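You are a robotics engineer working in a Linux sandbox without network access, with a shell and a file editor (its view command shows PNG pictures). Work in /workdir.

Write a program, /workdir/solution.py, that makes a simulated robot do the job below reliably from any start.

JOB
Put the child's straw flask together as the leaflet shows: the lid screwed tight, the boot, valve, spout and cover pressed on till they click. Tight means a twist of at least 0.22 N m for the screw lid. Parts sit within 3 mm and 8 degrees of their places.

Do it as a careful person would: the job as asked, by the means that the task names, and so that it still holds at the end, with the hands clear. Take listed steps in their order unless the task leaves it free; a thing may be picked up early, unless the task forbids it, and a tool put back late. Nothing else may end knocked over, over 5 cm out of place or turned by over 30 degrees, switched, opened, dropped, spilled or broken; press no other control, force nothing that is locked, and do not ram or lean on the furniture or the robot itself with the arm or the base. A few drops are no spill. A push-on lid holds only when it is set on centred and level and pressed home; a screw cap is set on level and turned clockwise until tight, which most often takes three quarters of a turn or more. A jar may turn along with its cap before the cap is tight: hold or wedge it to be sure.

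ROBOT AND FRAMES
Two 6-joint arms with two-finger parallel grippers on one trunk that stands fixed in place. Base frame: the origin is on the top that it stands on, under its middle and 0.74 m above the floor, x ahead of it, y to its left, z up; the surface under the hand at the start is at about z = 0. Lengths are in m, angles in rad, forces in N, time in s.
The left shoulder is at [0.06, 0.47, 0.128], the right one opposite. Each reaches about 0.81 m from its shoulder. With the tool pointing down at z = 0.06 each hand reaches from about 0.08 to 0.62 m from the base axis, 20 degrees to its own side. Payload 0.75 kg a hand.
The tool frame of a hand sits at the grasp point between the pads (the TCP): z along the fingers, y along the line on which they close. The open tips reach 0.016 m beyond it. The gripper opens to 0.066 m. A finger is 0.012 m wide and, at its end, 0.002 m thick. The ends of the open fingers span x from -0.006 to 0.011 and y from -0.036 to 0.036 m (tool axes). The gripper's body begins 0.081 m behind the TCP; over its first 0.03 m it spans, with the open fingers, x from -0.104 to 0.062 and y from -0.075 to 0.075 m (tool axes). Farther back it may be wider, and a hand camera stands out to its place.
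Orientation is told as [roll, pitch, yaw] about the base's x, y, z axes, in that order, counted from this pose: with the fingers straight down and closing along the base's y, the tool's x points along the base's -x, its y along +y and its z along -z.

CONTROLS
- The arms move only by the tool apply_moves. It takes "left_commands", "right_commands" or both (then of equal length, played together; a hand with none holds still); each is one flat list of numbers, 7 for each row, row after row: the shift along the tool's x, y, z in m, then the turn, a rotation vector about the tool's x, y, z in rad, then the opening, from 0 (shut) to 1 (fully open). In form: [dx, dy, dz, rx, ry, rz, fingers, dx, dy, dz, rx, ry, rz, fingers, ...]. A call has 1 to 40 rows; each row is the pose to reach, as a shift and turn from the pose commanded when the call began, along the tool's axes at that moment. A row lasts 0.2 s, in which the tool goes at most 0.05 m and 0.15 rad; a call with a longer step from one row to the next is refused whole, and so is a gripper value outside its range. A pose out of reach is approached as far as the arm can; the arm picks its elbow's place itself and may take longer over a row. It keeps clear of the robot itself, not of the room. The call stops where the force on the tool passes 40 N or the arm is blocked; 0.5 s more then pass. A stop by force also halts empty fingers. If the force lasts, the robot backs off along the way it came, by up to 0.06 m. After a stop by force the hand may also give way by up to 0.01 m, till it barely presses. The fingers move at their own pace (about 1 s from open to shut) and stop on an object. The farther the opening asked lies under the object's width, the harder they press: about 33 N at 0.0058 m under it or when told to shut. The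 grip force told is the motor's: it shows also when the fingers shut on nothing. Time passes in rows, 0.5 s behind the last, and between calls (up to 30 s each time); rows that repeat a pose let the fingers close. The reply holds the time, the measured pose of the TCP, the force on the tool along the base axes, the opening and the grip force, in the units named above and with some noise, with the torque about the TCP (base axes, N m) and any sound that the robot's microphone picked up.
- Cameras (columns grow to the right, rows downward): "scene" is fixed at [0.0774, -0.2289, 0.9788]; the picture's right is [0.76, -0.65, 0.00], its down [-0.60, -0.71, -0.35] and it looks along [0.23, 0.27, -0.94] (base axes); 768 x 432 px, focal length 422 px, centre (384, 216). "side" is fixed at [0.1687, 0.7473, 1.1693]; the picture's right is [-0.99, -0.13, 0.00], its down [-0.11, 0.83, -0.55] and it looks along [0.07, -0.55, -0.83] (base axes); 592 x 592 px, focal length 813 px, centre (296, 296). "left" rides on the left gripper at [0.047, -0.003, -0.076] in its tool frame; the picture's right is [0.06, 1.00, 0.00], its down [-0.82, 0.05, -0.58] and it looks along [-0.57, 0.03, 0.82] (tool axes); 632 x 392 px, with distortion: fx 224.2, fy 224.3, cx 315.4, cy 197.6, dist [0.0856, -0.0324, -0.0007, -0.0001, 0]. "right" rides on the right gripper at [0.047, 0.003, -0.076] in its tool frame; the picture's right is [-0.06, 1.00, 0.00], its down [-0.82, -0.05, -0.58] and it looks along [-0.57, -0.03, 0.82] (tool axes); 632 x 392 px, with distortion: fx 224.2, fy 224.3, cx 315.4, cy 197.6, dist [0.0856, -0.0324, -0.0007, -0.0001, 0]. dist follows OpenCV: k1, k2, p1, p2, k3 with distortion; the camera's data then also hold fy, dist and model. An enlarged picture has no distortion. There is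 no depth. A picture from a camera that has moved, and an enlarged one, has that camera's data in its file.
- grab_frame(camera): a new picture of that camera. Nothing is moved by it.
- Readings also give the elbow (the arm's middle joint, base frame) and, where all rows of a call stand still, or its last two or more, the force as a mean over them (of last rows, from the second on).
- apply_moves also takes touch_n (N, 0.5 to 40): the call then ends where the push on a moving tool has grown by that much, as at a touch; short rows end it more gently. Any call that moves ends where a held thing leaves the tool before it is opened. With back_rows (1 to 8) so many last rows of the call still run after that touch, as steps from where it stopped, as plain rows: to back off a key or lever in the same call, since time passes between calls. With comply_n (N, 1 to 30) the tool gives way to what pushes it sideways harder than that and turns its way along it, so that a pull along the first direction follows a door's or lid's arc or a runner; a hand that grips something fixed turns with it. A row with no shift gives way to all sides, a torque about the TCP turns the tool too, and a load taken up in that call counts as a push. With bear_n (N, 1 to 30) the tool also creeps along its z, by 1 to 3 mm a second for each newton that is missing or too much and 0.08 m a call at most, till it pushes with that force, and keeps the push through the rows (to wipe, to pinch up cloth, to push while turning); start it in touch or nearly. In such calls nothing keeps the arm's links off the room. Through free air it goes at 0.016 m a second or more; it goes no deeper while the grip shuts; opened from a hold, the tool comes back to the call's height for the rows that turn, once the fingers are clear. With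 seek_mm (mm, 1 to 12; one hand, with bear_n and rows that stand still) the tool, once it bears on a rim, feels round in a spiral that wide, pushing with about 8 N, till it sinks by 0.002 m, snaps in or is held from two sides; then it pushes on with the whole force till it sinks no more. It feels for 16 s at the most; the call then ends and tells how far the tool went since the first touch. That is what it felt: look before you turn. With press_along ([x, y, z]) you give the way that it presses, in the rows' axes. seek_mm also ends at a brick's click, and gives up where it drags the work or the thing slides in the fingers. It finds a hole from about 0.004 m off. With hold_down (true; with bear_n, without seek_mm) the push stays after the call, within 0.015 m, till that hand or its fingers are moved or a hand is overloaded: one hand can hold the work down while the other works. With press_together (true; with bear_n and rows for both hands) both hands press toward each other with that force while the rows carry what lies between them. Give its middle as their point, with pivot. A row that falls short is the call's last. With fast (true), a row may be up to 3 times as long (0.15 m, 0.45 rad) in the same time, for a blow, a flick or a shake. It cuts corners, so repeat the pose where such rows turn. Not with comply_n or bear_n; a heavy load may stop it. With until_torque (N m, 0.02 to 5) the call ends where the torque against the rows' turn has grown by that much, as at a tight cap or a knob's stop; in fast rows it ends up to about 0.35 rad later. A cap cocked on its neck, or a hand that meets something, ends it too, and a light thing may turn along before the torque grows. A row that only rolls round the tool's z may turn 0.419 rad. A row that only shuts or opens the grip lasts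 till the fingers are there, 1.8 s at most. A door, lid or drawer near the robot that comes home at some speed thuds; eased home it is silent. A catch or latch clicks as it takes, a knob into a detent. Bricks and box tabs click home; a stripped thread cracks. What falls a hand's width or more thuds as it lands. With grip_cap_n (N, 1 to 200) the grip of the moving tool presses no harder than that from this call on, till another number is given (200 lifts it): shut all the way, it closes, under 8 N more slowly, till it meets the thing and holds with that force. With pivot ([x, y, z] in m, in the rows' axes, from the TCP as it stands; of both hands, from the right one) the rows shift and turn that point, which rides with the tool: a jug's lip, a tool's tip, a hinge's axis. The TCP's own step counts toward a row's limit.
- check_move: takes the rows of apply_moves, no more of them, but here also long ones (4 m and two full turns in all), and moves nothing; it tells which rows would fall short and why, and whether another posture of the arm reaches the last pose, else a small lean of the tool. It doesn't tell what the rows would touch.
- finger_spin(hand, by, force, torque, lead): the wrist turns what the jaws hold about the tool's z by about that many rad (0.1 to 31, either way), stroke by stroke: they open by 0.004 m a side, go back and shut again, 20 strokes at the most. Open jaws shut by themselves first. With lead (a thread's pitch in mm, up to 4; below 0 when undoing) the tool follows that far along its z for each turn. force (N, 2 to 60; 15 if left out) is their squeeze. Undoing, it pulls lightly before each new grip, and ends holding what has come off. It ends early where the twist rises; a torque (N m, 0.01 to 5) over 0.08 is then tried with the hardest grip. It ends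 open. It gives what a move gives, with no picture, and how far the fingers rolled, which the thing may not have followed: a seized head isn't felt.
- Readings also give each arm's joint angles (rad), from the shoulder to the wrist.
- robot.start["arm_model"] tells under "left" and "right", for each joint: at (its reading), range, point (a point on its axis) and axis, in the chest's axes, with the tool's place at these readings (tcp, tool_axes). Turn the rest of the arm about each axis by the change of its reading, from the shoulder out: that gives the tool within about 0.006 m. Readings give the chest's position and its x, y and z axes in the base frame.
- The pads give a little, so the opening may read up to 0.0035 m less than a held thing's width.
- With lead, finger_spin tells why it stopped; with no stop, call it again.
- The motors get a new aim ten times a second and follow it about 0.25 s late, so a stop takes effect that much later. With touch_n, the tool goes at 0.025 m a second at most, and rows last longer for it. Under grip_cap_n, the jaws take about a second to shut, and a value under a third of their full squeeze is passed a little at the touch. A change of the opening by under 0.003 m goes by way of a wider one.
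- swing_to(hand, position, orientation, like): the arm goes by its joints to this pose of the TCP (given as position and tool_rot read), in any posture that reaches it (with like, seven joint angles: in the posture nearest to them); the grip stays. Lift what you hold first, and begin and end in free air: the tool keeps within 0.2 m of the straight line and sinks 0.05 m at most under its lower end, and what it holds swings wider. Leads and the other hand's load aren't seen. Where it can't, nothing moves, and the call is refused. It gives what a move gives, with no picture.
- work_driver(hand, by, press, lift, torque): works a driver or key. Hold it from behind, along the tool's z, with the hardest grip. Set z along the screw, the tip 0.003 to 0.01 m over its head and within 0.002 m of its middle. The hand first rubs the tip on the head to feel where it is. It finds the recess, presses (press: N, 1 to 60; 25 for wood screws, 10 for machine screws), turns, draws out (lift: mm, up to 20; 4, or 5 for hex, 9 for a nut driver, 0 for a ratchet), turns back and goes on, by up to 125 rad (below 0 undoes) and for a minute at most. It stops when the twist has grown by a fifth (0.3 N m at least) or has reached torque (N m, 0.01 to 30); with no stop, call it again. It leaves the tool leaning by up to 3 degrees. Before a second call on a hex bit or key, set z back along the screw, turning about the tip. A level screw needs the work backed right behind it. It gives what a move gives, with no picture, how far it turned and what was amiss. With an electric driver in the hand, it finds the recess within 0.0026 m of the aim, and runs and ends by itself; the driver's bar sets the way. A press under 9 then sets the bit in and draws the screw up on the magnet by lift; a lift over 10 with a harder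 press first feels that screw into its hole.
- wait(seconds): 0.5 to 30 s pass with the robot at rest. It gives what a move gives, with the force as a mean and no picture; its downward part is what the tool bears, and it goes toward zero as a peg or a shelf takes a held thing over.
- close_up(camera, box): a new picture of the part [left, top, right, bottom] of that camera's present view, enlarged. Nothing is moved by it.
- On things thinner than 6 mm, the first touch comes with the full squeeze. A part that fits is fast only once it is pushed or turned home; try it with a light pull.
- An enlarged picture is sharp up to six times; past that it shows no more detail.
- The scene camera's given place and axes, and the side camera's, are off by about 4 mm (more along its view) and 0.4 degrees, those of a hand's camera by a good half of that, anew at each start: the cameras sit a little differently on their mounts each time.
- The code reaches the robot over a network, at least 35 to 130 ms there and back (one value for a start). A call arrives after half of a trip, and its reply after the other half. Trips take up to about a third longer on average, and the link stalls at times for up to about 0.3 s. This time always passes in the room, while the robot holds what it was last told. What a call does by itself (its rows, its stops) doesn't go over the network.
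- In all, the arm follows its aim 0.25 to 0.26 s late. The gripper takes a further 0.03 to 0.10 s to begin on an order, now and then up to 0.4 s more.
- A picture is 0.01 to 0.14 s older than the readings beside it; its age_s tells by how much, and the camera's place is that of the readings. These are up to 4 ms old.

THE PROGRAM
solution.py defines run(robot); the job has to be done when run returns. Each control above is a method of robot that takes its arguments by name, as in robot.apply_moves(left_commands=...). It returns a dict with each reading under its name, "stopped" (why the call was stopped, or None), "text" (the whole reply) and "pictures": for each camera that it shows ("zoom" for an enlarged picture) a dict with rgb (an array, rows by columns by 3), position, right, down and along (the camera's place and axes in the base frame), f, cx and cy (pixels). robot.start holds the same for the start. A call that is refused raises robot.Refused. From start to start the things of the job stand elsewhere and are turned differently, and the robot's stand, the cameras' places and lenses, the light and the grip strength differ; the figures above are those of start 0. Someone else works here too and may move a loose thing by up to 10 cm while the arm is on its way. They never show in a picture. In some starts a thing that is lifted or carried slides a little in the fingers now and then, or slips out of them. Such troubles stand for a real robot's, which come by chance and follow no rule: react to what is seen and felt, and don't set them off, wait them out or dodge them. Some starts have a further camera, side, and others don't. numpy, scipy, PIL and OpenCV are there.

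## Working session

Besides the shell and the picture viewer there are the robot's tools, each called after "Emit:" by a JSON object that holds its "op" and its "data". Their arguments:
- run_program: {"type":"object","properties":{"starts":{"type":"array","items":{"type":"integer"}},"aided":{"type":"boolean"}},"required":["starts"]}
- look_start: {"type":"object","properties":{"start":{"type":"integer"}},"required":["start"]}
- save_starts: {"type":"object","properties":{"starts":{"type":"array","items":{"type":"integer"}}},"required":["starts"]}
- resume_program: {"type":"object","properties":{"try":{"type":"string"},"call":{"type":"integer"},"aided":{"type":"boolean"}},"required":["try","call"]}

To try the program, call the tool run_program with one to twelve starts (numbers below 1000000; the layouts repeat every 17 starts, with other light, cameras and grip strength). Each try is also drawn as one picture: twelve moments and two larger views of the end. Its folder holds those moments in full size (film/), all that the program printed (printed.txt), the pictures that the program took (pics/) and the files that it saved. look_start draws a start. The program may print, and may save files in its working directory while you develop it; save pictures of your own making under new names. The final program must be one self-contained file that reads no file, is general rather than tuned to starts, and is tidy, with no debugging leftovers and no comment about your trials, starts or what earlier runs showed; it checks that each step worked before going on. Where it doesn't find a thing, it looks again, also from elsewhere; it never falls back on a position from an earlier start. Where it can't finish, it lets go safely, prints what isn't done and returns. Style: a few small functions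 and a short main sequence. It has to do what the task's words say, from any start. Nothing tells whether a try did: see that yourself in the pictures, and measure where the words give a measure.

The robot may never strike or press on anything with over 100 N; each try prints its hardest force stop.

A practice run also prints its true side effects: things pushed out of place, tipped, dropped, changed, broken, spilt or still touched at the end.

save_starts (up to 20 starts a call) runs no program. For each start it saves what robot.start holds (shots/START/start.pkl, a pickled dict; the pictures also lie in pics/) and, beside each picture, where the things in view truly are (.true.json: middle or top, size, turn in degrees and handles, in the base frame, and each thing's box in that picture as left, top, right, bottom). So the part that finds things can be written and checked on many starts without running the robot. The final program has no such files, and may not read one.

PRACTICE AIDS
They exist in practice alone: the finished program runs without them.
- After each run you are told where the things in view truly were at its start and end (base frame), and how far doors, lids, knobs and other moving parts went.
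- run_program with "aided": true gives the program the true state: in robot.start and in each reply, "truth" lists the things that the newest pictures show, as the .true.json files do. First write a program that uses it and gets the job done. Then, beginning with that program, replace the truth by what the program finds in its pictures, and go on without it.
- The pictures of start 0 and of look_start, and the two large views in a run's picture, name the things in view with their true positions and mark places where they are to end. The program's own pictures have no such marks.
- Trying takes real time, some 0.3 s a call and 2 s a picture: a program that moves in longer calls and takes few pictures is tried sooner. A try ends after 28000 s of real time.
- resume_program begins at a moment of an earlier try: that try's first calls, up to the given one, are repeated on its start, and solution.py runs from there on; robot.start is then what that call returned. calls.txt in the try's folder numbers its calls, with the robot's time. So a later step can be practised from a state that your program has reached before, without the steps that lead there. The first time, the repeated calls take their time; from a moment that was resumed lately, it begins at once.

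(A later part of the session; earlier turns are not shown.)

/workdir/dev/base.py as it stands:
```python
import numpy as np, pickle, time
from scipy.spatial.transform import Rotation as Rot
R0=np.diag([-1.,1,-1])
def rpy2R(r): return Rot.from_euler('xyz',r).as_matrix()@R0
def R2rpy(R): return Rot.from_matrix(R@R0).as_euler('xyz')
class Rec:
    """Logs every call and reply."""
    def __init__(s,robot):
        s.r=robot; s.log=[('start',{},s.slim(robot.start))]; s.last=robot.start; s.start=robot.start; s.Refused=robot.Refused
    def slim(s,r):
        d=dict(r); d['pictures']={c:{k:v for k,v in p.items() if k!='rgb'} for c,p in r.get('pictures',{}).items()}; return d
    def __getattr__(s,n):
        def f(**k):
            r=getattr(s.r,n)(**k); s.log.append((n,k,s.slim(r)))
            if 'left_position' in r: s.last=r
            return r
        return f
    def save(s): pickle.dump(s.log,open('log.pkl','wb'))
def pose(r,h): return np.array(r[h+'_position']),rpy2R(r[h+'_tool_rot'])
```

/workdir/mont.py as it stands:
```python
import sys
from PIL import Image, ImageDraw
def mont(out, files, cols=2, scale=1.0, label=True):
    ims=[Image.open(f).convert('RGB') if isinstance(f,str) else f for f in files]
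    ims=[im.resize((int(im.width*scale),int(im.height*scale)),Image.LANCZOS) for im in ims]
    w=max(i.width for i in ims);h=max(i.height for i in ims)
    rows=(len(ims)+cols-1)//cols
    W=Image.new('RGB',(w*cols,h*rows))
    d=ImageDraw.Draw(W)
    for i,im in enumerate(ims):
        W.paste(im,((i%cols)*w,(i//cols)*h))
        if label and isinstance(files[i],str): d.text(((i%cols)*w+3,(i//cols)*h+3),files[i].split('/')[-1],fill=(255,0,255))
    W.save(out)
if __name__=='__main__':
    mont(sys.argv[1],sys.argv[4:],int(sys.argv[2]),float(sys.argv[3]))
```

Emit:
{"op": "run_program", "data": {"starts": [5]}}

```text
start 5: the program ran to its end; ended at 49 s after 70 calls; force stops 0; side effects: none; picture: runs/004_start5/film.png
truly, at the start (base frame, m): rubber flask boot middle [0.074, -0.323, 0.011], turned 82.0 degrees; carrying ring middle [0.092, 0.181, 0.005], turned -78.0 degrees; mouth seal middle [0.224, 0.136, 0.006], turned -130.0 degrees; drinking straw middle [0.284, -0.371, 0.07], turned 60.0 degrees; small steel flask middle [0.176, -0.219, 0.058], turned -20.0 degrees; screw lid middle [0.207, -0.088, 0.019], turned -15.0 degrees; air valve middle [0.312, -0.064, 0.006], turned 51.0 degrees; drinking spout middle [0.235, -0.284, 0.017], turned -113.0 degrees; spout cover middle [0.183, 0.009, 0.023], turned -170.0 degrees; photo frame middle [0.533, 0.361, 0.104], turned -78.0 degrees; round vase middle [0.51, -0.48, 0.095], turned -70.0 degrees; straw holder middle [0.284, -0.371, 0.018], turned -114.0 degrees; straw flask leaflet middle [0.469, -0.058, 0.133], turned -88.0 degrees; salt mill middle [0.52, 0.8, 0.09], turned -90.0 degrees
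truly, at the end (base frame, m): rubber flask boot middle [0.074, -0.323, 0.011], turned 82.0 degrees; carrying ring middle [0.092, 0.181, 0.005], turned -78.0 degrees; mouth seal middle [0.224, 0.136, 0.006], turned -130.0 degrees; drinking straw middle [0.284, -0.371, 0.07], turned 60.0 degrees; small steel flask middle [0.176, -0.219, 0.058], turned -20.0 degrees; screw lid middle [0.207, -0.088, 0.019], turned -15.0 degrees; air valve middle [0.312, -0.064, 0.006], turned 51.0 degrees; drinking spout middle [0.235, -0.284, 0.017], turned -113.0 degrees; spout cover middle [0.183, 0.009, 0.023], turned -170.0 degrees; round vase middle [0.51, -0.48, 0.095], turned -70.0 degrees; straw holder middle [0.284, -0.371, 0.018], turned -114.0 degrees; straw flask leaflet middle [0.469, -0.058, 0.133], turned -88.0 degrees; photo frame middle [0.533, 0.361, 0.104], turned -78.0 degrees
 0.176] [0.6, -2.6, -1.0] 44.8
33.4 [0.1981 0.1446 0.1395] [0.007, 0.031, -1.0] [1.171, 0.044, 0.0, 1.819, -0.002, 1.312, 0.171] [1.1, -3.9, 0.4] 45.7
34.2 [0.1994 0.1454 0.1395] [0.007, 0.031, -0.998] [1.166, 0.044, 0.0, 1.819, -0.002, 1.312, 0.166] [0.7, -3.1, -1.5] 46.6
axis 2 1
35.0 [0.2007 0.1458 0.1392] [0.007, 0.03, -0.998] [1.162, 0.044, 0.0, 1.819, -0.002, 1.311, 0.164] [1.2, -4.5, 0.9] 48.7
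35.8 [0.2009 0.1452 0.1382] [0.007, 0.026, -0.998] [1.162, 0.044, 0.0, 1.824, -0.002, 1.304, 0.164] [0.5, -3.4, 0.4] 50.3
36.6 [0.2005 0.1459 0.1358] [0.007, 0.026, -0.998] [1.162, 0.042, 0.0, 1.831, -0.002, 1.295, 0.164] [2.0, -3.7, 1.9] 51.2
37.4 [0.2007 0.1456 0.1353] [0.005, 0.023, -0.998] [1.162, 0.042, 0.0, 1.834, -0.002, 1.288, 0.164] [0.8, -2.8, 1.2] 52.2
38.2 [0.2007 0.1456 0.1344] [0.005, 0.021, -0.998] [1.162, 0.042, 0.0, 1.838, -0.002, 1.283, 0.164] [0.8, -3.0, 1.2] 53.2
axis 2 -1
39.1 [0.2006 0.1457 0.1343] [0.005, 0.021, -0.998] [1.162, 0.042, 0.0, 1.838, -0.002, 1.283, 0.164] [1.3, -2.4, -0.4] 55.4
39.9 [0.2005 0.1462 0.1342] [0.005, 0.023, -0.998] [1.162, 0.042, 0.0, 1.838, -0.002, 1.286, 0.164] [0.6, -0.4, -1.2] 56.4
40.7 [0.2001 0.1472 0.1345] [0.007, 0.028, -0.998] [1.162, 0.042, 0.0, 1.838, -0.002, 1.292, 0.164] [0.2, -0.2, -2.6] 57.2
41.5 [0.2    0.1476 0.1355] [0.007, 0.031, -0.998] [1.162, 0.042, 0.0, 1.834, -0.002, 1.299, 0.164] [-0.5, 1.5, -3.4] 58.7
42.4 [0.2002 0.1471 0.1375] [0.007, 0.033, -0.998] [1.162, 0.042, 0.0, 1.827, -0.002, 1.306, 0.164] [-0.2, 1.8, -2.1] 59.7
43.2 [0.2003 0.1474 0.1388] [0.007, 0.035, -0.998] [1.162, 0.042, 0.0, 1.824, -0.002, 1.312, 0.164] [-1.3, -0.4, -2.8] 60.6
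44.0 [0.2    0.1474 0.14  ] [0.009, 0.037, -0.998] [1.162, 0.04, 0.0, 1.819, -0.002, 1.319, 0.164] [0.4, 0.1, -3.1] 61.5
44.8 [0.2003 0.1465 0.1421] [0.009, 0.035, -0.998] [1.162, 0.04, 0.0, 1.813, -0.002, 1.325, 0.164] [0.2, -0.6, -2.5] 62.6
axis 2 1
45.6 [0.2002 0.1467 0.1424] [0.009, 0.035, -0.998] [1.162, 0.04, 0.0, 1.813, -0.002, 1.326, 0.164] [0.2, -2.0, -1.0] 64.6
46.4 [0.2005 0.146  0.1425] [0.007, 0.032, -0.998] [1.162, 0.04, 0.0, 1.813, -0.002, 1.323, 0.164] [1.5, -2.6, 0.0] 65.5
47.2 [0.201  0.1456 0.1422] [0.007, 0.028, -0.998] [1.162, 0.04, 0.0, 1.815, -0.002, 1.316, 0.164] [1.0, -4.1, 1.1] 67.1
48.0 [0.2008 0.1453 0.1407] [0.007, 0.024, -0.998] [1.162, 0.04, 0.0, 1.819, -0.002, 1.309, 0.164] [1.8, -3.0, 1.4] 68.0
48.8 [0.2006 0.1462 0.1392] [0.007, 0.026, -0.998] [1.162, 0.038, 0.0, 1.824, -0.002, 1.306, 0.164] [1.2, -3.6, 1.0] 69.0
```

```bash
cd /workdir; cat runs/004_start5/printed.txt | cut -c1-250; ls runs/004_start5/pics | grep png;  P=runs/004_start5/pics; python3 mont.py tmp/a.png 2 1 runs/003_start5/pics/000_scene.png $P/001*.png $P/002*.png $P/003*.png
```

```text
every row is in reach ['stopped', 'text', 'every row is in reach', 'pictures'] 0.294511079788208
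left hand would fall short: row 1 (row 1: the arm is stretched; short by 0.333 m and 0.0 rad; no clear posture reaches the last pose from here) 0.5807836055755615
clock: 2.3
left_position: [0.2018, 0.1411, 0.1501]
left_tool_rot: [0.002, 0.0, -0.998]
left_force: [0.9, -0.2, 2.4]
left_wrist_torque: [0.16, 0.01, 0.01]
left_opening: 0.066
left_finger_force: 0.1
left_joint angles: [1.164, 0.03, 0.0, 1.799, -0.002, 1.314, 0.166]
left_elbow: [0.087, 0.407, 0.4261]
right_position: [0.3663, -0.3792, 0.2706]
right_tool_rot: [0.0, 0.01, 0.002]
right_force: [-0.1, 0.8, 0.7]
right_wrist_torque: [-0.07, 0.05, -0.02]
right_opening: 0.066
right_finger_force: 0.1
right_joint angles: [0.286, -0.119, 0.0, 1.564, 0.003, 1.705, 0.284]
right_elbow: [0.083, -0.4629, 0.4331]
chest position: [-0.0001, -0.0001, 0.1282]
chest axes: [[1.0, 0.0, 0.0], [0.0, 1.0, 0.0], [0.0, 0.0, 1.0]] 2.492119073867798
taken ['stopped', 'text', 'taken', 'pictures'] 3.6466307640075684
5.2 [0.2003 0.1411 0.1489] [0.002, 0.003, -1.0] [1.169, 0.03, 0.0, 1.801, -0.002, 1.314, 0.168] [0.6, 1.0, 1.3] 7.6
axis 0 1
6.0 [0.2001 0.1413 0.1485] [0.002, 0.003, -1.0] [1.169, 0.031, 0.0, 1.803, -0.002, 1.314, 0.168] [0.3, -0.4, 1.2] 8.5
6.8 [0.199  0.1435 0.1459] [0.004, 0.014, -1.0] [1.169, 0.031, 0.0, 1.812, -0.002, 1.314, 0.169] [0.4, -2.7, 1.5] 9.1
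7.6 [0.1975 0.1453 0.1435] [0.005, 0.021, -1.0] [1.171, 0.031, 0.0, 1.82, -0.002, 1.314, 0.171] [1.3, -2.7, 1.9] 9.6
8.4 [0.1961 0.1476 0.1409] [0.007, 0.029, -1.0] [1.173, 0.03, 0.0, 1.829, -0.002, 1.314, 0.171] [1.6, -3.4, 0.4] 10.9
9.2 [0.1956 0.149  0.1395] [0.007, 0.035, -1.0] [1.173, 0.03, 0.0, 1.834, -0.002, 1.312, 0.171] [3.2, -4.9, 1.1] 11.5
axis 0 -1
10.0 [0.1953 0.1492 0.1393] [0.009, 0.035, -1.0] [1.173, 0.03, 0.0, 1.836, -0.002, 1.312, 0.173] [1.5, -0.7, -0.7] 13.5
10.8 [0.1953 0.1491 0.1394] [0.009, 0.035, -1.0] [1.173, 0.03, 0.0, 1.836, -0.002, 1.311, 0.173] [-0.3, -0.1, -1.6] 14.2
11.6 [0.1963 0.1466 0.1418] [0.007, 0.025, -1.0] [1.173, 0.03, 0.0, 1.827, -0.002, 1.311, 0.173] [-1.4, 2.3, -1.8] 14.8
12.4 [0.1972 0.1446 0.1441] [0.005, 0.017, -1.0] [1.173, 0.03, 0.0, 1.819, -0.002, 1.311, 0.173] [-2.0, 3.2, -1.5] 15.5
13.2 [0.1978 0.143  0.1458] [0.003, 0.012, -1.0] [1.173, 0.03, 0.0, 1.813, -0.002, 1.311, 0.173] [-2.5, 3.0, -1.5] 16.2
14.0 [0.1988 0.1411 0.1463] [0.003, 0.009, -1.0] [1.173, 0.035, 0.0, 1.805, -0.002, 1.312, 0.173] [-2.7, 4.8, -1.9] 17.7
14.7 [0.1999 0.1392 0.1463] [0.003, 0.009, -1.0] [1.173, 0.042, 0.0, 1.798, -0.002, 1.314, 0.173] [-2.1, 4.1, -1.8] 18.4
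15.5 [0.2007 0.1373 0.146 ] [0.003, 0.009, -1.0] [1.171, 0.049, 0.0, 1.789, -0.002, 1.316, 0.171] [-2.6, 4.7, -1.1] 19.2
axis 0 1
16.4 [0.2011 0.137  0.1461] [0.003, 0.009, -1.0] [1.171, 0.049, 0.0, 1.787, -0.002, 1.316, 0.171] [-0.8, 1.9, -0.2] 21.3
17.2 [0.201  0.1374 0.1457] [0.003, 0.01, -1.0] [1.171, 0.051, 0.0, 1.787, -0.002, 1.316, 0.171] [0.9, -1.5, 1.2] 22.1
18.0 [0.2001 0.1394 0.1433] [0.005, 0.019, -1.0] [1.171, 0.051, 0.0, 1.796, -0.002, 1.316, 0.171] [2.7, -2.9, 1.7] 23.0
18.8 [0.1993 0.1414 0.1414] [0.007, 0.026, -1.0] [1.171, 0.049, 0.0, 1.805, -0.002, 1.316, 0.171] [2.0, -4.8, 2.2] 23.8
19.5 [0.1985 0.1431 0.1395] [0.007, 0.033, -1.0] [1.171, 0.049, 0.0, 1.812, -0.002, 1.316, 0.171] [2.5, -4.4, 1.1] 25.5
axis 1 1
20.4 [0.1982 0.1438 0.1389] [0.009, 0.035, -1.0] [1.171, 0.049, 0.0, 1.813, -0.002, 1.316, 0.171] [2.3, -5.9, 1.0] 27.5
21.4 [0.2003 0.1452 0.1384] [0.009, 0.035, -0.998] [1.164, 0.049, 0.0, 1.817, -0.002, 1.314, 0.166] [2.0, -5.3, 0.6] 28.5
22.2 [0.2022 0.1461 0.1384] [0.007, 0.035, -0.998] [1.157, 0.047, 0.0, 1.817, -0.002, 1.314, 0.159] [2.3, -5.3, -1.2] 29.4
22.9 [0.2034 0.1468 0.1382] [0.007, 0.037, -0.998] [1.154, 0.047, 0.0, 1.817, -0.002, 1.314, 0.155] [2.1, -5.8, -0.4] 30.3
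23.7 [0.2051 0.1479 0.1383] [0.007, 0.037, -0.998] [1.148, 0.047, 0.0, 1.819, -0.002, 1.314, 0.15] [2.0, -4.9, 0.1] 31.1
axis 1 -1
24.6 [0.2051 0.148  0.1383] [0.007, 0.035, -0.998] [1.148, 0.047, 0.0, 1.819, -0.002, 1.314, 0.15] [1.9, -3.7, 0.5] 33.5
25.4 [0.2037 0.1474 0.1384] [0.007, 0.035, -0.998] [1.152, 0.047, 0.0, 1.819, -0.002, 1.314, 0.154] [1.3, -3.6, -0.8] 34.4
26.2 [0.2023 0.1466 0.1386] [0.007, 0.035, -0.998] [1.157, 0.045, 0.0, 1.819, -0.002, 1.314, 0.159] [1.2, -2.8, -1.0] 35.3
27.0 [0.2003 0.146  0.1387] [0.007, 0.035, -1.0] [1.162, 0.045, 0.0, 1.819, -0.002, 1.314, 0.162] [1.2, -2.7, 0.4] 36.2
27.8 [0.1986 0.1451 0.1385] [0.009, 0.035, -1.0] [1.169, 0.045, 0.0, 1.819, -0.002, 1.314, 0.168] [0.8, -2.2, -0.7] 37.3
28.6 [0.1968 0.1444 0.1387] [0.009, 0.033, -1.0] [1.175, 0.045, 0.0, 1.819, -0.002, 1.312, 0.173] [0.8, -1.7, -0.4] 38.1
29.4 [0.1951 0.1436 0.1389] [0.009, 0.033, -1.0] [1.18, 0.045, 0.0, 1.819, -0.002, 1.312, 0.18] [1.3, -1.3, -0.8] 39.0
30.1 [0.1929 0.1424 0.1389] [0.009, 0.033, -0.998] [1.187, 0.045, 0.0, 1.819, -0.002, 1.312, 0.187] [1.0, -0.3, -1.6] 40.6
axis 1 1
31.0 [0.193  0.1424 0.1391] [0.009, 0.031, -0.998] [1.187, 0.045, 0.0, 1.819, -0.002, 1.312, 0.187] [0.1, -0.2, -1.3] 42.8
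31.8 [0.1941 0.1431 0.1393] [0.009, 0.031, -0.998] [1.182, 0.044, 0.0, 1.817, -0.002, 1.312, 0.183] [0.7, -1.6, -0.7] 43.8
32.6 [0.1962 0.1439 0.1395] [0.007, 0.031, -0.998] [1.176, 0.044, 0.0, 1.819, -0.002, 1.312, 0.176] [0.6, -2.6, -1.0] 44.8
33.4 [0.1981 0.1446 0.1395] [0.007, 0.031, -1.0] [1.171, 0.044, 0.0, 1.819, -0.002, 1.312, 0.171] [1.1, -3.9, 0.4] 45.7
34.2 [0.1994 0.1454 0.1395] [0.007, 0.031, -0.998] [1.166, 0.044, 0.0, 1.819, -0.002, 1.312, 0.166] [0.7, -3.1, -1.5] 46.6
axis 2 1
35.0 [0.2007 0.1458 0.1392] [0.007, 0.03, -0.998] [1.162, 0.044, 0.0, 1.819, -0.002, 1.311, 0.164] [1.2, -4.5, 0.9] 48.7
35.8 [0.2009 0.1452 0.1382] [0.007, 0.026, -0.998] [1.162, 0.044, 0.0, 1.824, -0.002, 1.304, 0.164] [0.5, -3.4, 0.4] 50.3
36.6 [0.2005 0.1459 0.1358] [0.007, 0.026, -0.998] [1.162, 0.042, 0.0, 1.831, -0.002, 1.295, 0.164] [2.0, -3.7, 1.9] 51.2
37.4 [0.2007 0.1456 0.1353] [0.005, 0.023, -0.998] [1.162, 0.042, 0.0, 1.834, -0.002, 1.288, 0.164] [0.8, -2.8, 1.2] 52.2
38.2 [0.2007 0.1456 0.1344] [0.005, 0.021, -0.998] [1.162, 0.042, 0.0, 1.838, -0.002, 1.283, 0.164] [0.8, -3.0, 1.2] 53.2
axis 2 -1
39.1 [0.2006 0.1457 0.1343] [0.005, 0.021, -0.998] [1.162, 0.042, 0.0, 1.838, -0.002, 1.283, 0.164] [1.3, -2.4, -0.4] 55.4
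39.9 [0.2005 0.1462 0.1342] [0.005, 0.023, -0.998] [1.162, 0.042, 0.0, 1.838, -0.002, 1.286, 0.164] [0.6, -0.4, -1.2] 56.4
40.7 [0.2001 0.1472 0.1345] [0.007, 0.028, -0.998] [1.162, 0.042, 0.0, 1.838, -0.002, 1.292, 0.164] [0.2, -0.2, -2.6] 57.2
41.5 [0.2    0.1476 0.1355] [0.007, 0.031, -0.998] [1.162, 0.042, 0.0, 1.834, -0.002, 1.299, 0.164] [-0.5, 1.5, -3.4] 58.7
42.4 [0.2002 0.1471 0.1375] [0.007, 0.033, -0.998] [1.162, 0.042, 0.0, 1.827, -0.002, 1.306, 0.164] [-0.2, 1.8, -2.1] 59.7
43.2 [0.2003 0.1474 0.1388] [0.007, 0.035, -0.998] [1.162, 0.042, 0.0, 1.824, -0.002, 1.312, 0.164] [-1.3, -0.4, -2.8] 60.6
44.0 [0.2    0.1474 0.14  ] [0.009, 0.037, -0.998] [1.162, 0.04, 0.0, 1.819, -0.002, 1.319, 0.164] [0.4, 0.1, -3.1] 61.5
44.8 [0.2003 0.1465 0.1421] [0.009, 0.035, -0.998] [1.162, 0.04, 0.0, 1.813, -0.002, 1.325, 0.164] [0.2, -0.6, -2.5] 62.6
axis 2 1
45.6 [0.2002 0.1467 0.1424] [0.009, 0.035, -0.998] [1.162, 0.04, 0.0, 1.813, -0.002, 1.326, 0.164] [0.2, -2.0, -1.0] 64.6
46.4 [0.2005 0.146  0.1425] [0.007, 0.032, -0.998] [1.162, 0.04, 0.0, 1.813, -0.002, 1.323, 0.164] [1.5, -2.6, 0.0] 65.5
47.2 [0.201  0.1456 0.1422] [0.007, 0.028, -0.998] [1.162, 0.04, 0.0, 1.815, -0.002, 1.316, 0.164] [1.0, -4.1, 1.1] 67.1
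48.0 [0.2008 0.1453 0.1407] [0.007, 0.024, -0.998] [1.162, 0.04, 0.0, 1.819, -0.002, 1.309, 0.164] [1.8, -3.0, 1.4] 68.0
48.8 [0.2006 0.1462 0.1392] [0.007, 0.026, -0.998] [1.162, 0.038, 0.0, 1.824, -0.002, 1.306, 0.164] [1.2, -3.6, 1.0] 69.0
000_left.png
000_right.png
000_scene.png
000_side.png
004_left.png
005_scene.png
006_zoom.png
014_left.png
024_left.png
031_left.png
037_left.png
048_left.png
054_left.png
061_left.png
071_left.png
078_left.pngTraceback (most recent call last):
  File "/workdir/mont.py", line 15, in <module>
    mont(sys.argv[1],sys.argv[4:],int(sys.argv[2]),float(sys.argv[3]))
    ~~~~^^^^^^^^^^^^^^^^^^^^^^^^^^^^^^^^^^^^^^^^^^^^^^^^^^^^^^^^^^^^^^
  File "/workdir/mont.py", line 4, in mont
    ims=[Image.open(f).convert('RGB') if isinstance(f,str) else f for f in files]
         ~~~~~~~~~~^^^
    fp = builtins.open(filename, "rb")
FileNotFoundError: [Errno 2] No such file or directory: 'runs/004_start5/pics/001*.png'
```

View /workdir/tmp/a.png

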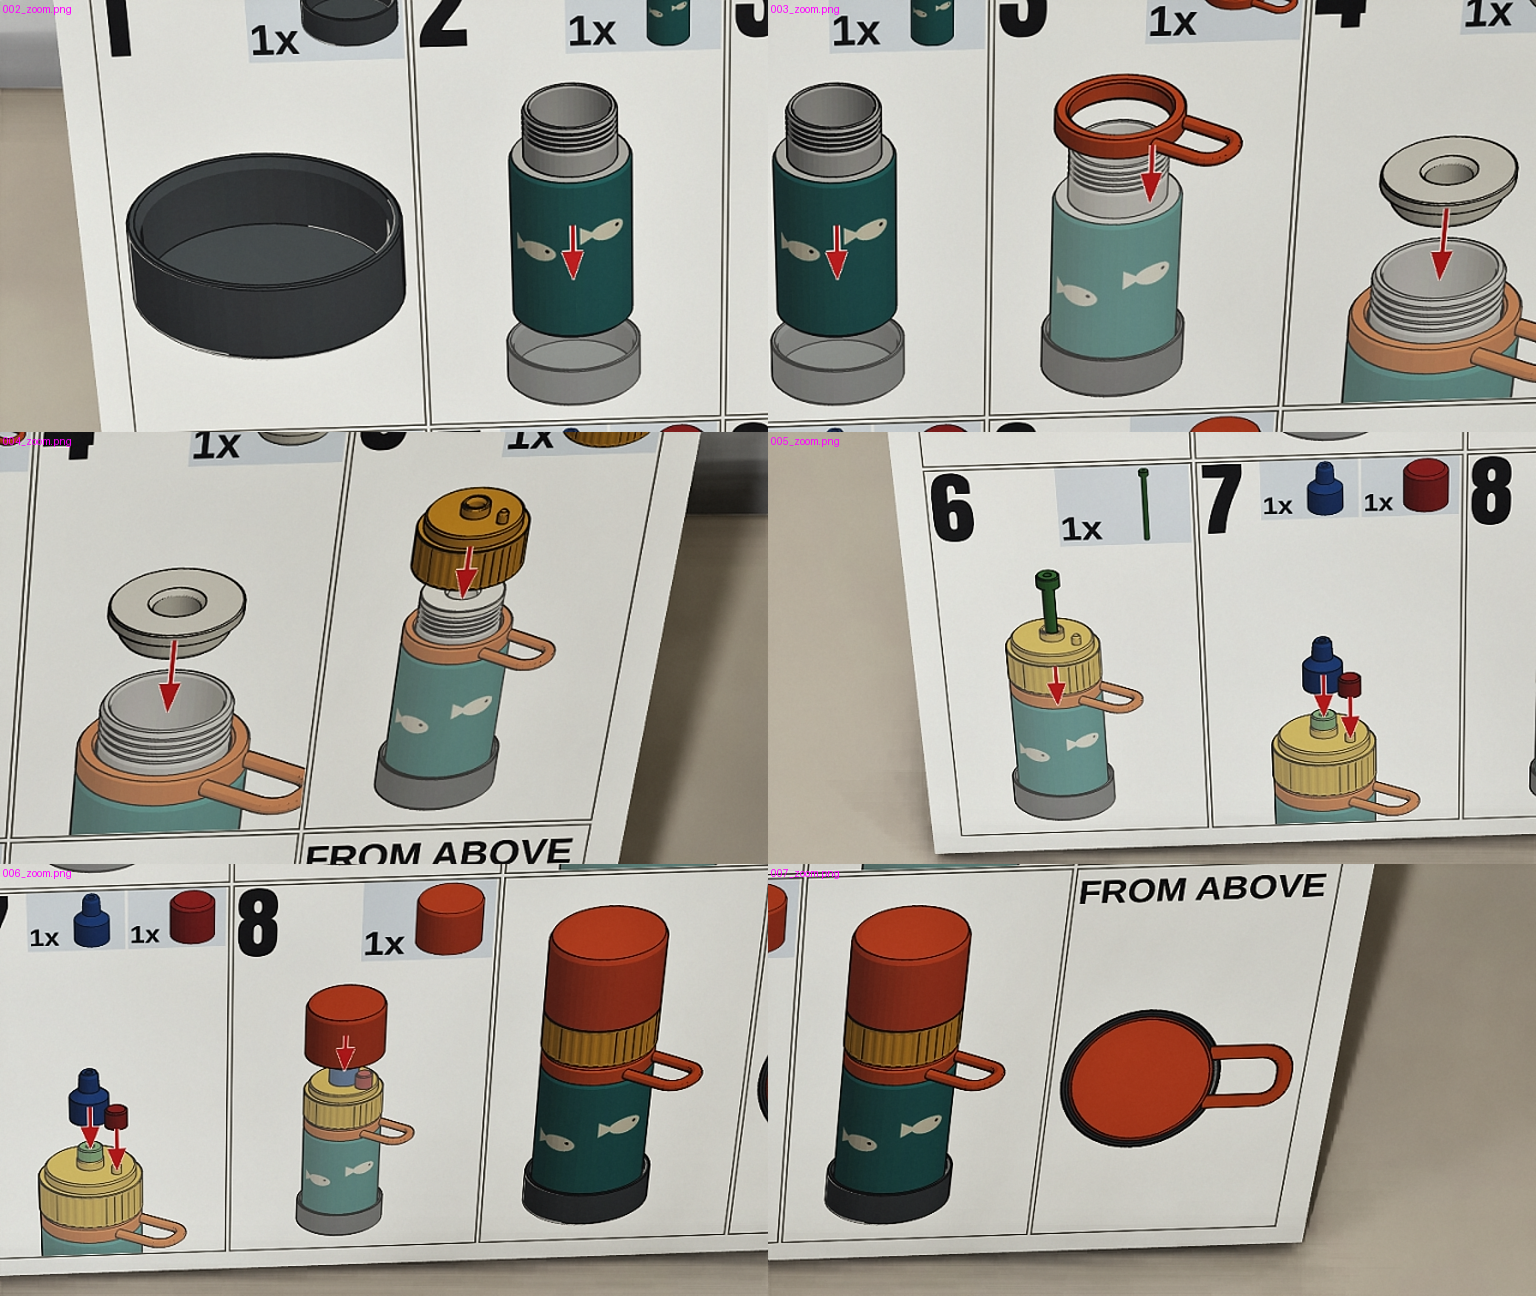

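```bash
cd /workdir; P=runs/004_start5/pics; python3 mont.py tmp/a.png 2 1 runs/003_start5/pics/000_scene.png $P/004_left.png $P/005_scene.png $P/006_zoom.png
python3 - <<'E'
import pickle,numpy as np
np.set_printoptions(precision=4,suppress=True,linewidth=200)
L=pickle.load(open('runs/004_start5/log.pkl','rb'))
print(L[0][2]['arm_model'])
for n,k,r in L:
    if n=='grab_frame' and k['camera']=='left':
        p=r['pictures']['left']; print(p['position'],p['right'],p['along'],p['age_s'])
E
```

```text
{'left': {'at': [0.00297, -0.06405, 0.0, 1.51687, -0.00279, 1.69629, 0.00314], 'range': [[-3.05433, 3.05433], [-1.81514, 1.22173], [0.0, 0.0], [0.03491, 3.10669], [-3.05433, 3.05433], [-1.8326, 2.19911], [-3.05433, 3.05433]], 'point': [[0.06, 0.47, -0.048], [0.06, 0.47, 0.0], [0.06, 0.47, 0.0], [0.1002, 0.4699, 0.3032], [0.2988, 0.4693, 0.3268], [0.3981, 0.469, 0.3385], [0.3974, 0.4693, 0.2338]], 'axis': [[0.0, 0.0, -1.0], [0.003, 1.0, 0.0], [0.0, 0.0, 0.0], [0.003, 1.0, 0.0], [-0.993, 0.003, -0.1177], [0.0027, 1.0, 0.0027], [0.0075, -0.0027, 1.0]], 'slides': [False, False, False, False, False, False, False], 'tcp': [0.3967, 0.4695, 0.1388], 'tool_axes': [[-1.0, -0.0013, 0.0067], [-0.0013, 1.0, 0.0027], [-0.0067, 0.0027, -1.0]]}, 'right': {'at': [0.28658, -0.11851, 0.0, 1.56434, 0.00209, 1.70588, 0.28484], 'range': [[-3.05433, 3.05433], [-1.81514, 1.22173], [0.0, 0.0], [0.03491, 3.10669], [-3.05433, 3.05433], [-1.8326, 2.19911], [-3.05433, 3.05433]], 'point': [[0.06, -0.47, -0.048], [0.06, -0.47, 0.0], [0.06, -0.47, 0.0], [0.0827, -0.4633, 0.305], [0.273, -0.4072, 0.3299], [0.3682, -0.3792, 0.3424], [0.3671, -0.3793, 0.2376]], 'axis': [[0.0, 0.0, 1.0], [-0.2827, 0.9592, 0.0], [0.0, 0.0, 0.0], [-0.2827, 0.9592, 0.0], [0.9517, 0.2805, 0.1247], [-0.2829, 0.9591, 0.0021], [-0.0102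, -0.0008, -0.9999]], 'slides': [False, False, False, False, False, False, False], 'tcp': [0.3663, -0.3793, 0.1427], 'tool_axes': [[-1.0, -0.0012, 0.0094], [-0.0012, 1.0, -0.0008], [-0.0094, -0.0008, -1.0]]}}
[0.1737 0.1784 0.226 ] [0.8077 0.5897 0.0024] [ 0.3408 -0.4635 -0.818 ] 0.018
[0.1687 0.1838 0.2173] [0.8083 0.5887 0.0106] [ 0.3292 -0.437  -0.837 ] 0.041
[0.1732 0.1737 0.2228] [0.8078 0.5895 0.005 ] [ 0.338  -0.4561 -0.8232] 0.034
[0.1716 0.1782 0.2172] [0.8079 0.5893 0.0104] [ 0.3301 -0.4378 -0.8363] 0.044
[0.1782 0.1826 0.2162] [0.8071 0.5904 0.01  ] [ 0.3291 -0.4355 -0.8378] 0.034
[0.1658 0.1774 0.2169] [0.8075 0.5898 0.0111] [ 0.331  -0.4376 -0.8361] 0.034
[0.1726 0.1804 0.2172] [0.8076 0.5897 0.0096] [ 0.3306 -0.4391 -0.8353] 0.017
[0.1733 0.1814 0.2116] [0.807  0.5904 0.0071] [ 0.3347 -0.4476 -0.8292] 0.027
[0.1735 0.1816 0.2199] [0.8072 0.5901 0.0107] [ 0.3297 -0.4357 -0.8376] 0.031
[0.1735 0.1815 0.2164] [0.8069 0.5906 0.0085] [ 0.3334 -0.4436 -0.8319] 0.04
```

View /workdir/tmp/a.png

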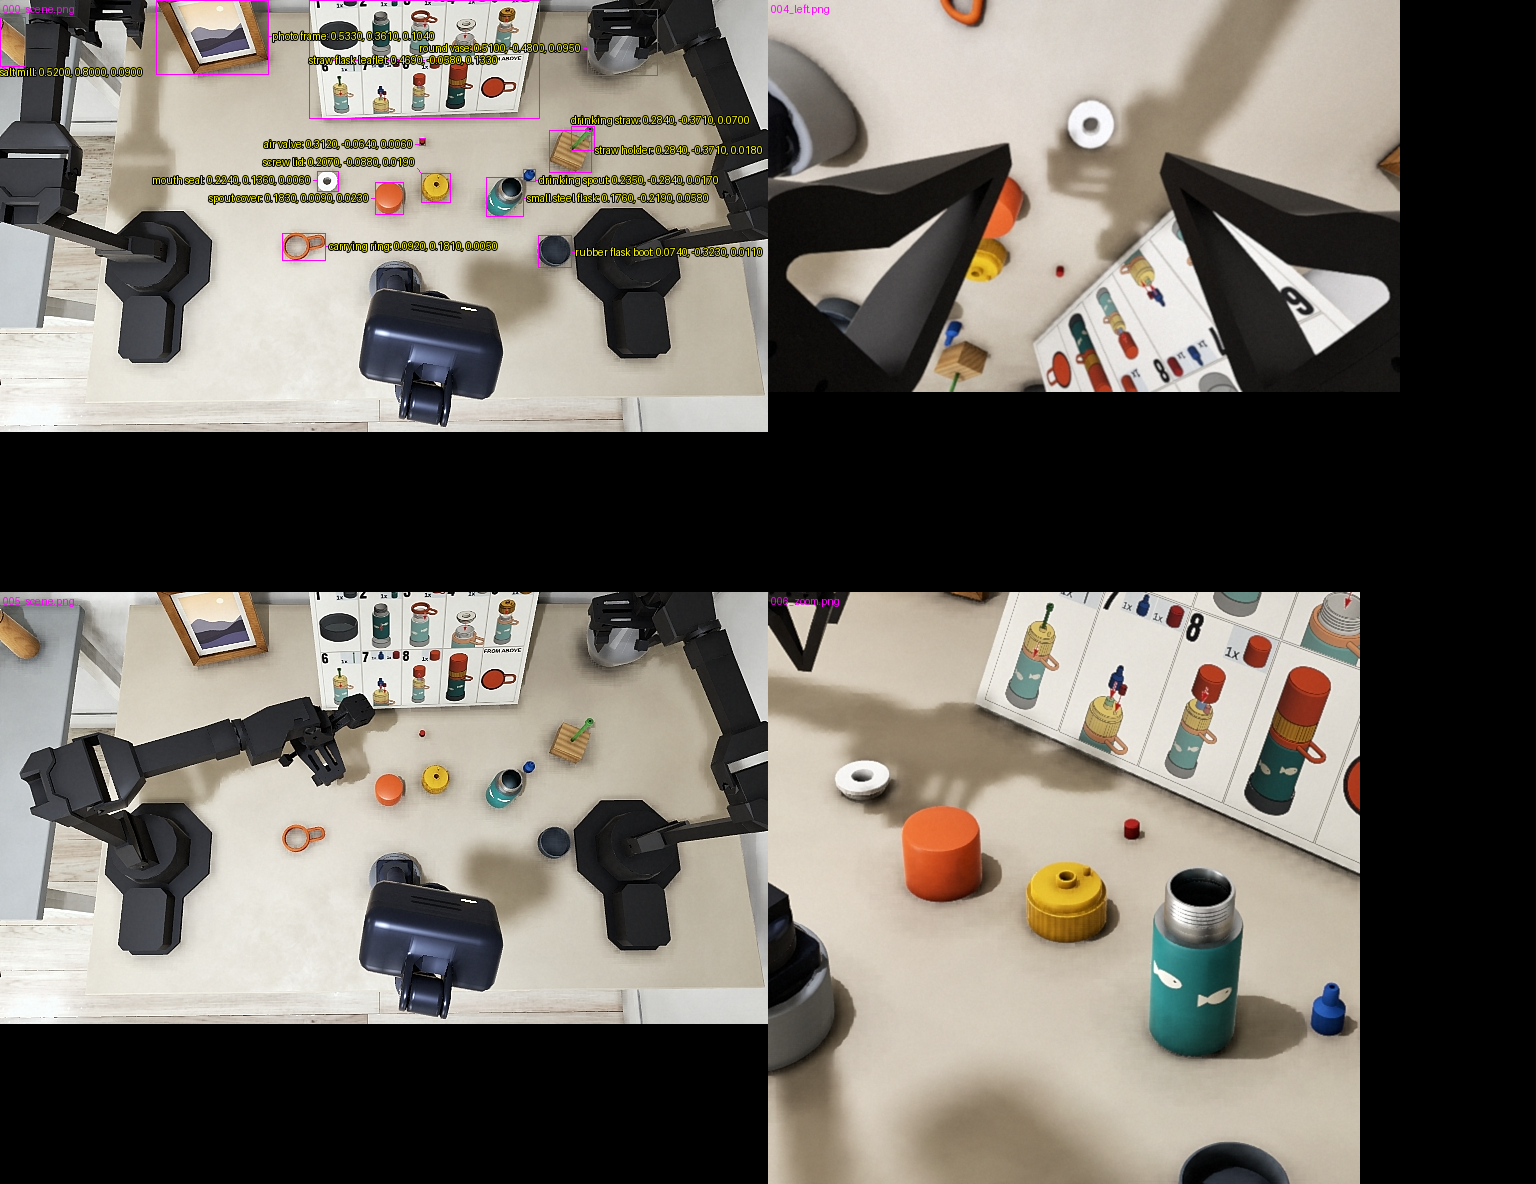

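```bash
cd /workdir; cat >> dev/base.py <<'E'
def rz(a): c,s=np.cos(a),np.sin(a); return np.array([[c,-s,0],[s,c,0],[0,0,1.]])
def ry(a): c,s=np.cos(a),np.sin(a); return np.array([[c,0,s],[0,1.,0],[-s,0,c]])
SG={'left':np.array([-1,1,1,-1,1,-1.]),'right':np.ones(6)}
SH={'left':np.array([.06,.47,.128]),'right':np.array([.06,-.47,.128])}
L1,A1,L2,L3=np.hypot(.3,.06),np.arctan2(.06,.3),0.3,0.1997
def fk(h,q):
    B=rz(q[0]); el=SH[h]+B@ry(q[1]+A1)[:,2]*L1; F=B@ry(q[1]+q[2]); w=el+F[:,2]*L2
    R=F@rz(q[3])@ry(q[4])@rz(q[5]); return w+R[:,2]*L3,R
def wrap(a): return (a+np.pi)%(2*np.pi)-np.pi
def ik(h,p,R):
    w=p-R[:,2]*L3-SH[h]; q1=np.arctan2(w[1],w[0]); r=np.hypot(w[0],w[1]); D=np.hypot(r,w[2])
    c=(D*D-L1*L1-L2*L2)/(2*L1*L2)
    if abs(c)>1: return None
    b=np.arccos(c); a=np.arctan2(r,w[2])-np.arctan2(L2*np.sin(b),L1+L2*np.cos(b))
    M=(rz(q1)@ry(a+b)).T@R
    return np.array([q1,a-A1,b+A1,np.arctan2(M[1,2],M[0,2]),np.arccos(np.clip(M[2,2],-1,1)),np.arctan2(M[2,1],-M[2,0])])
def joints(r,h): return np.delete(np.array(r[h+'_joint angles']),2)*SG[h]
def tool(az,pitch=0.,spin=0.): return rz(az)@ry(np.pi-pitch)@rz(spin)
def azim(h,p): return np.arctan2(p[1]-SH[h][1],p[0]-SH[h][0])
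class Arm:
    def __init__(s,rb,h): s.rb=rb; s.h=h; s.p,s.R=pose(rb.last,h); s.g=1.
    def swing(s,p,R):
        r=s.rb.swing_to(hand=s.h,position=[float(x) for x in p],orientation=[float(x) for x in R2rpy(R)]); s.p,s.R=np.array(p,float),R; return r
    def rows(s,poses,g=None,**k):
        if g is not None: s.g=g
        out=[]
        for p,R in poses: out+=[*(s.R.T@(p-s.p)),*Rot.from_matrix(s.R.T@R).as_rotvec(),s.g]
        r=s.rb.apply_moves(**{s.h+'_commands':[float(x) for x in out]},**k); s.p,s.R=poses[-1]
        if r['stopped']: print('STOP',r['stopped'])
        return r
    def line(s,p,R=None,step=0.04,hold=0,g=None,**k):
        R=s.R if R is None else R; p=np.array(p,float); v=Rot.from_matrix(s.R.T@R).as_rotvec()
        n=int(max(1,np.ceil(np.linalg.norm(p-s.p)/step),np.ceil(np.linalg.norm(v)/0.14)))
        return s.rows([(s.p+(p-s.p)*t,s.R@Rot.from_rotvec(v*t).as_matrix()) for t in list(np.arange(1,n+1)/n)+[1]*hold],g,**k)
def proj(pic,P):
    d=np.asarray(P,float)-pic['position']; z=d@pic['along']
    return np.stack([pic['cx']+pic['f']*(d@pic['right'])/z,pic['cy']+pic['f']*(d@pic['down'])/z],-1)
E
python3 - <<'E'
import sys; sys.path.insert(0,'dev')
from base import *
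np.set_printoptions(precision=4,suppress=True,linewidth=200)
L=pickle.load(open('runs/004_start5/log.pkl','rb'))
for n,k,r in L[::9]:
    if 'left_position' in r:
        for h in('left','right'):
            p,R=pose(r,h); q=joints(r,h); p2,R2=fk(h,q)
            print(h,p2-p,Rot.from_matrix(R.T@R2).as_rotvec(),ik(h,p,R)-q)
E
cat > solution.py <<'E'
import sys; sys.path.insert(0,'/workdir/dev')
from base import *
np.set_printoptions(precision=4,suppress=True,linewidth=200)
def run(robot):
    rb=Rec(robot)
    try: main(rb)
    finally: rb.save()
def main(rb):
    out=[]
    for h,p in (('left',[.2,.2,.22]),('right',[.22,-.03,.2]),('right',[.3,-.25,.2])):
        A=Arm(rb,h); p=np.array(p); R=tool(azim(h,p)); A.swing(p,R); q0=ik(h,p,R)
        for amp,hold in ((0.04,0),(-0.04,0),(0.04,2),(-0.04,2),(-0.03,0),(-.02,0),(-.01,0),(0,0),(0.003,0),(0.006,0)):
            q=q0+amp*np.array([1,1,-1,1,1,1]); r=A.line(*fk(h,q),hold=hold,step=0.02)
            e=q-ik(h,*pose(r,h)); r2=rb.wait(seconds=3); e2=q-ik(h,*pose(r2,h))
            print(h,amp,hold,e,e2,r2[h+'_force'])
            out.append((h,q,r,r2))
        if h=='left': A.swing([.3,.45,.25],tool(0))
E
```

```text
left [ 0.0005 -0.0002  0.0001] [ 0.001  -0.0006  0.0016] [ 0.0001 -0.0013  0.0019  0.001   0.     -0.0014]
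right [ 0.0004 -0.0001  0.0002] [ 0.0005 -0.0004 -0.0003] [ 0.0002 -0.0012  0.0021  0.0005 -0.0007  0.0006]
left [ 0.0002 -0.0002 -0.0002] [-0.0005  0.0009  0.0005] [-0.0002 -0.0017  0.0013 -0.0004 -0.0005 -0.0006]
right [ 0.     -0.0001 -0.0001] [ 0.0001  0.0018 -0.0024] [ 0.0005 -0.0012  0.0008 -0.0004 -0.0014  0.0028]
left [ 0.0003 -0.0005 -0.0001] [-0.001  -0.0001  0.0005] [ 0.0005 -0.002   0.0022 -0.0011 -0.0003  0.0003]
right [ 0.0003  0.0001 -0.0001] [ 0.0015 -0.0001 -0.0024] [-0.0011 -0.0013  0.0009  0.0015  0.0001  0.0015]
left [ 0.      0.     -0.0002] [-0.0009  0.0016  0.0004] [ 0.0002 -0.0012  0.0007 -0.0007 -0.0012 -0.    ]
right [ 0.0005 -0.0005 -0.0001] [ 0.0015 -0.0001 -0.0004] [ 0.0009 -0.0013  0.0009  0.0015  0.0001  0.0015]
left [ 0.0004 -0.0001 -0.0004] [-0.0008  0.0027  0.0004] [-0.0006 -0.0028  0.0021 -0.0004 -0.0021 -0.0009]
right [ 0.0004 -0.0001 -0.0001] [-0.0004  0.0005 -0.0006] [ 0.0009 -0.0013  0.0009 -0.0005  0.0001  0.0015]
left [ 0.0006 -0.0008  0.0003] [ 0.0014 -0.0005  0.0014] [-0.0013 -0.0023  0.0041  0.0012 -0.001  -0.003 ]
right [ 0.0003 -0.0001 -0.0001] [-0.0004  0.0005 -0.0006] [ 0.0008 -0.001   0.0006 -0.0005  0.0001  0.0014]
left [ 0.0004 -0.0003 -0.0001] [-0.0004 -0.0002  0.0005] [-0.0004 -0.0014  0.0013 -0.0004  0.0002 -0.0008]
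right [ 0.0003 -0.0001 -0.0001] [-0.0004  0.0005 -0.0006] [ 0.0008 -0.001   0.0006 -0.0005  0.0001  0.0014]
left [ 0.0003 -0.0001  0.0002] [0.0011 0.0006 0.0004] [-0.0014 -0.0007  0.0014  0.0012 -0.0011 -0.002 ]
right [ 0.0003 -0.0001 -0.0001] [-0.0004  0.0005 -0.0006] [ 0.0008 -0.001   0.0006 -0.0005  0.0001  0.0014]
```

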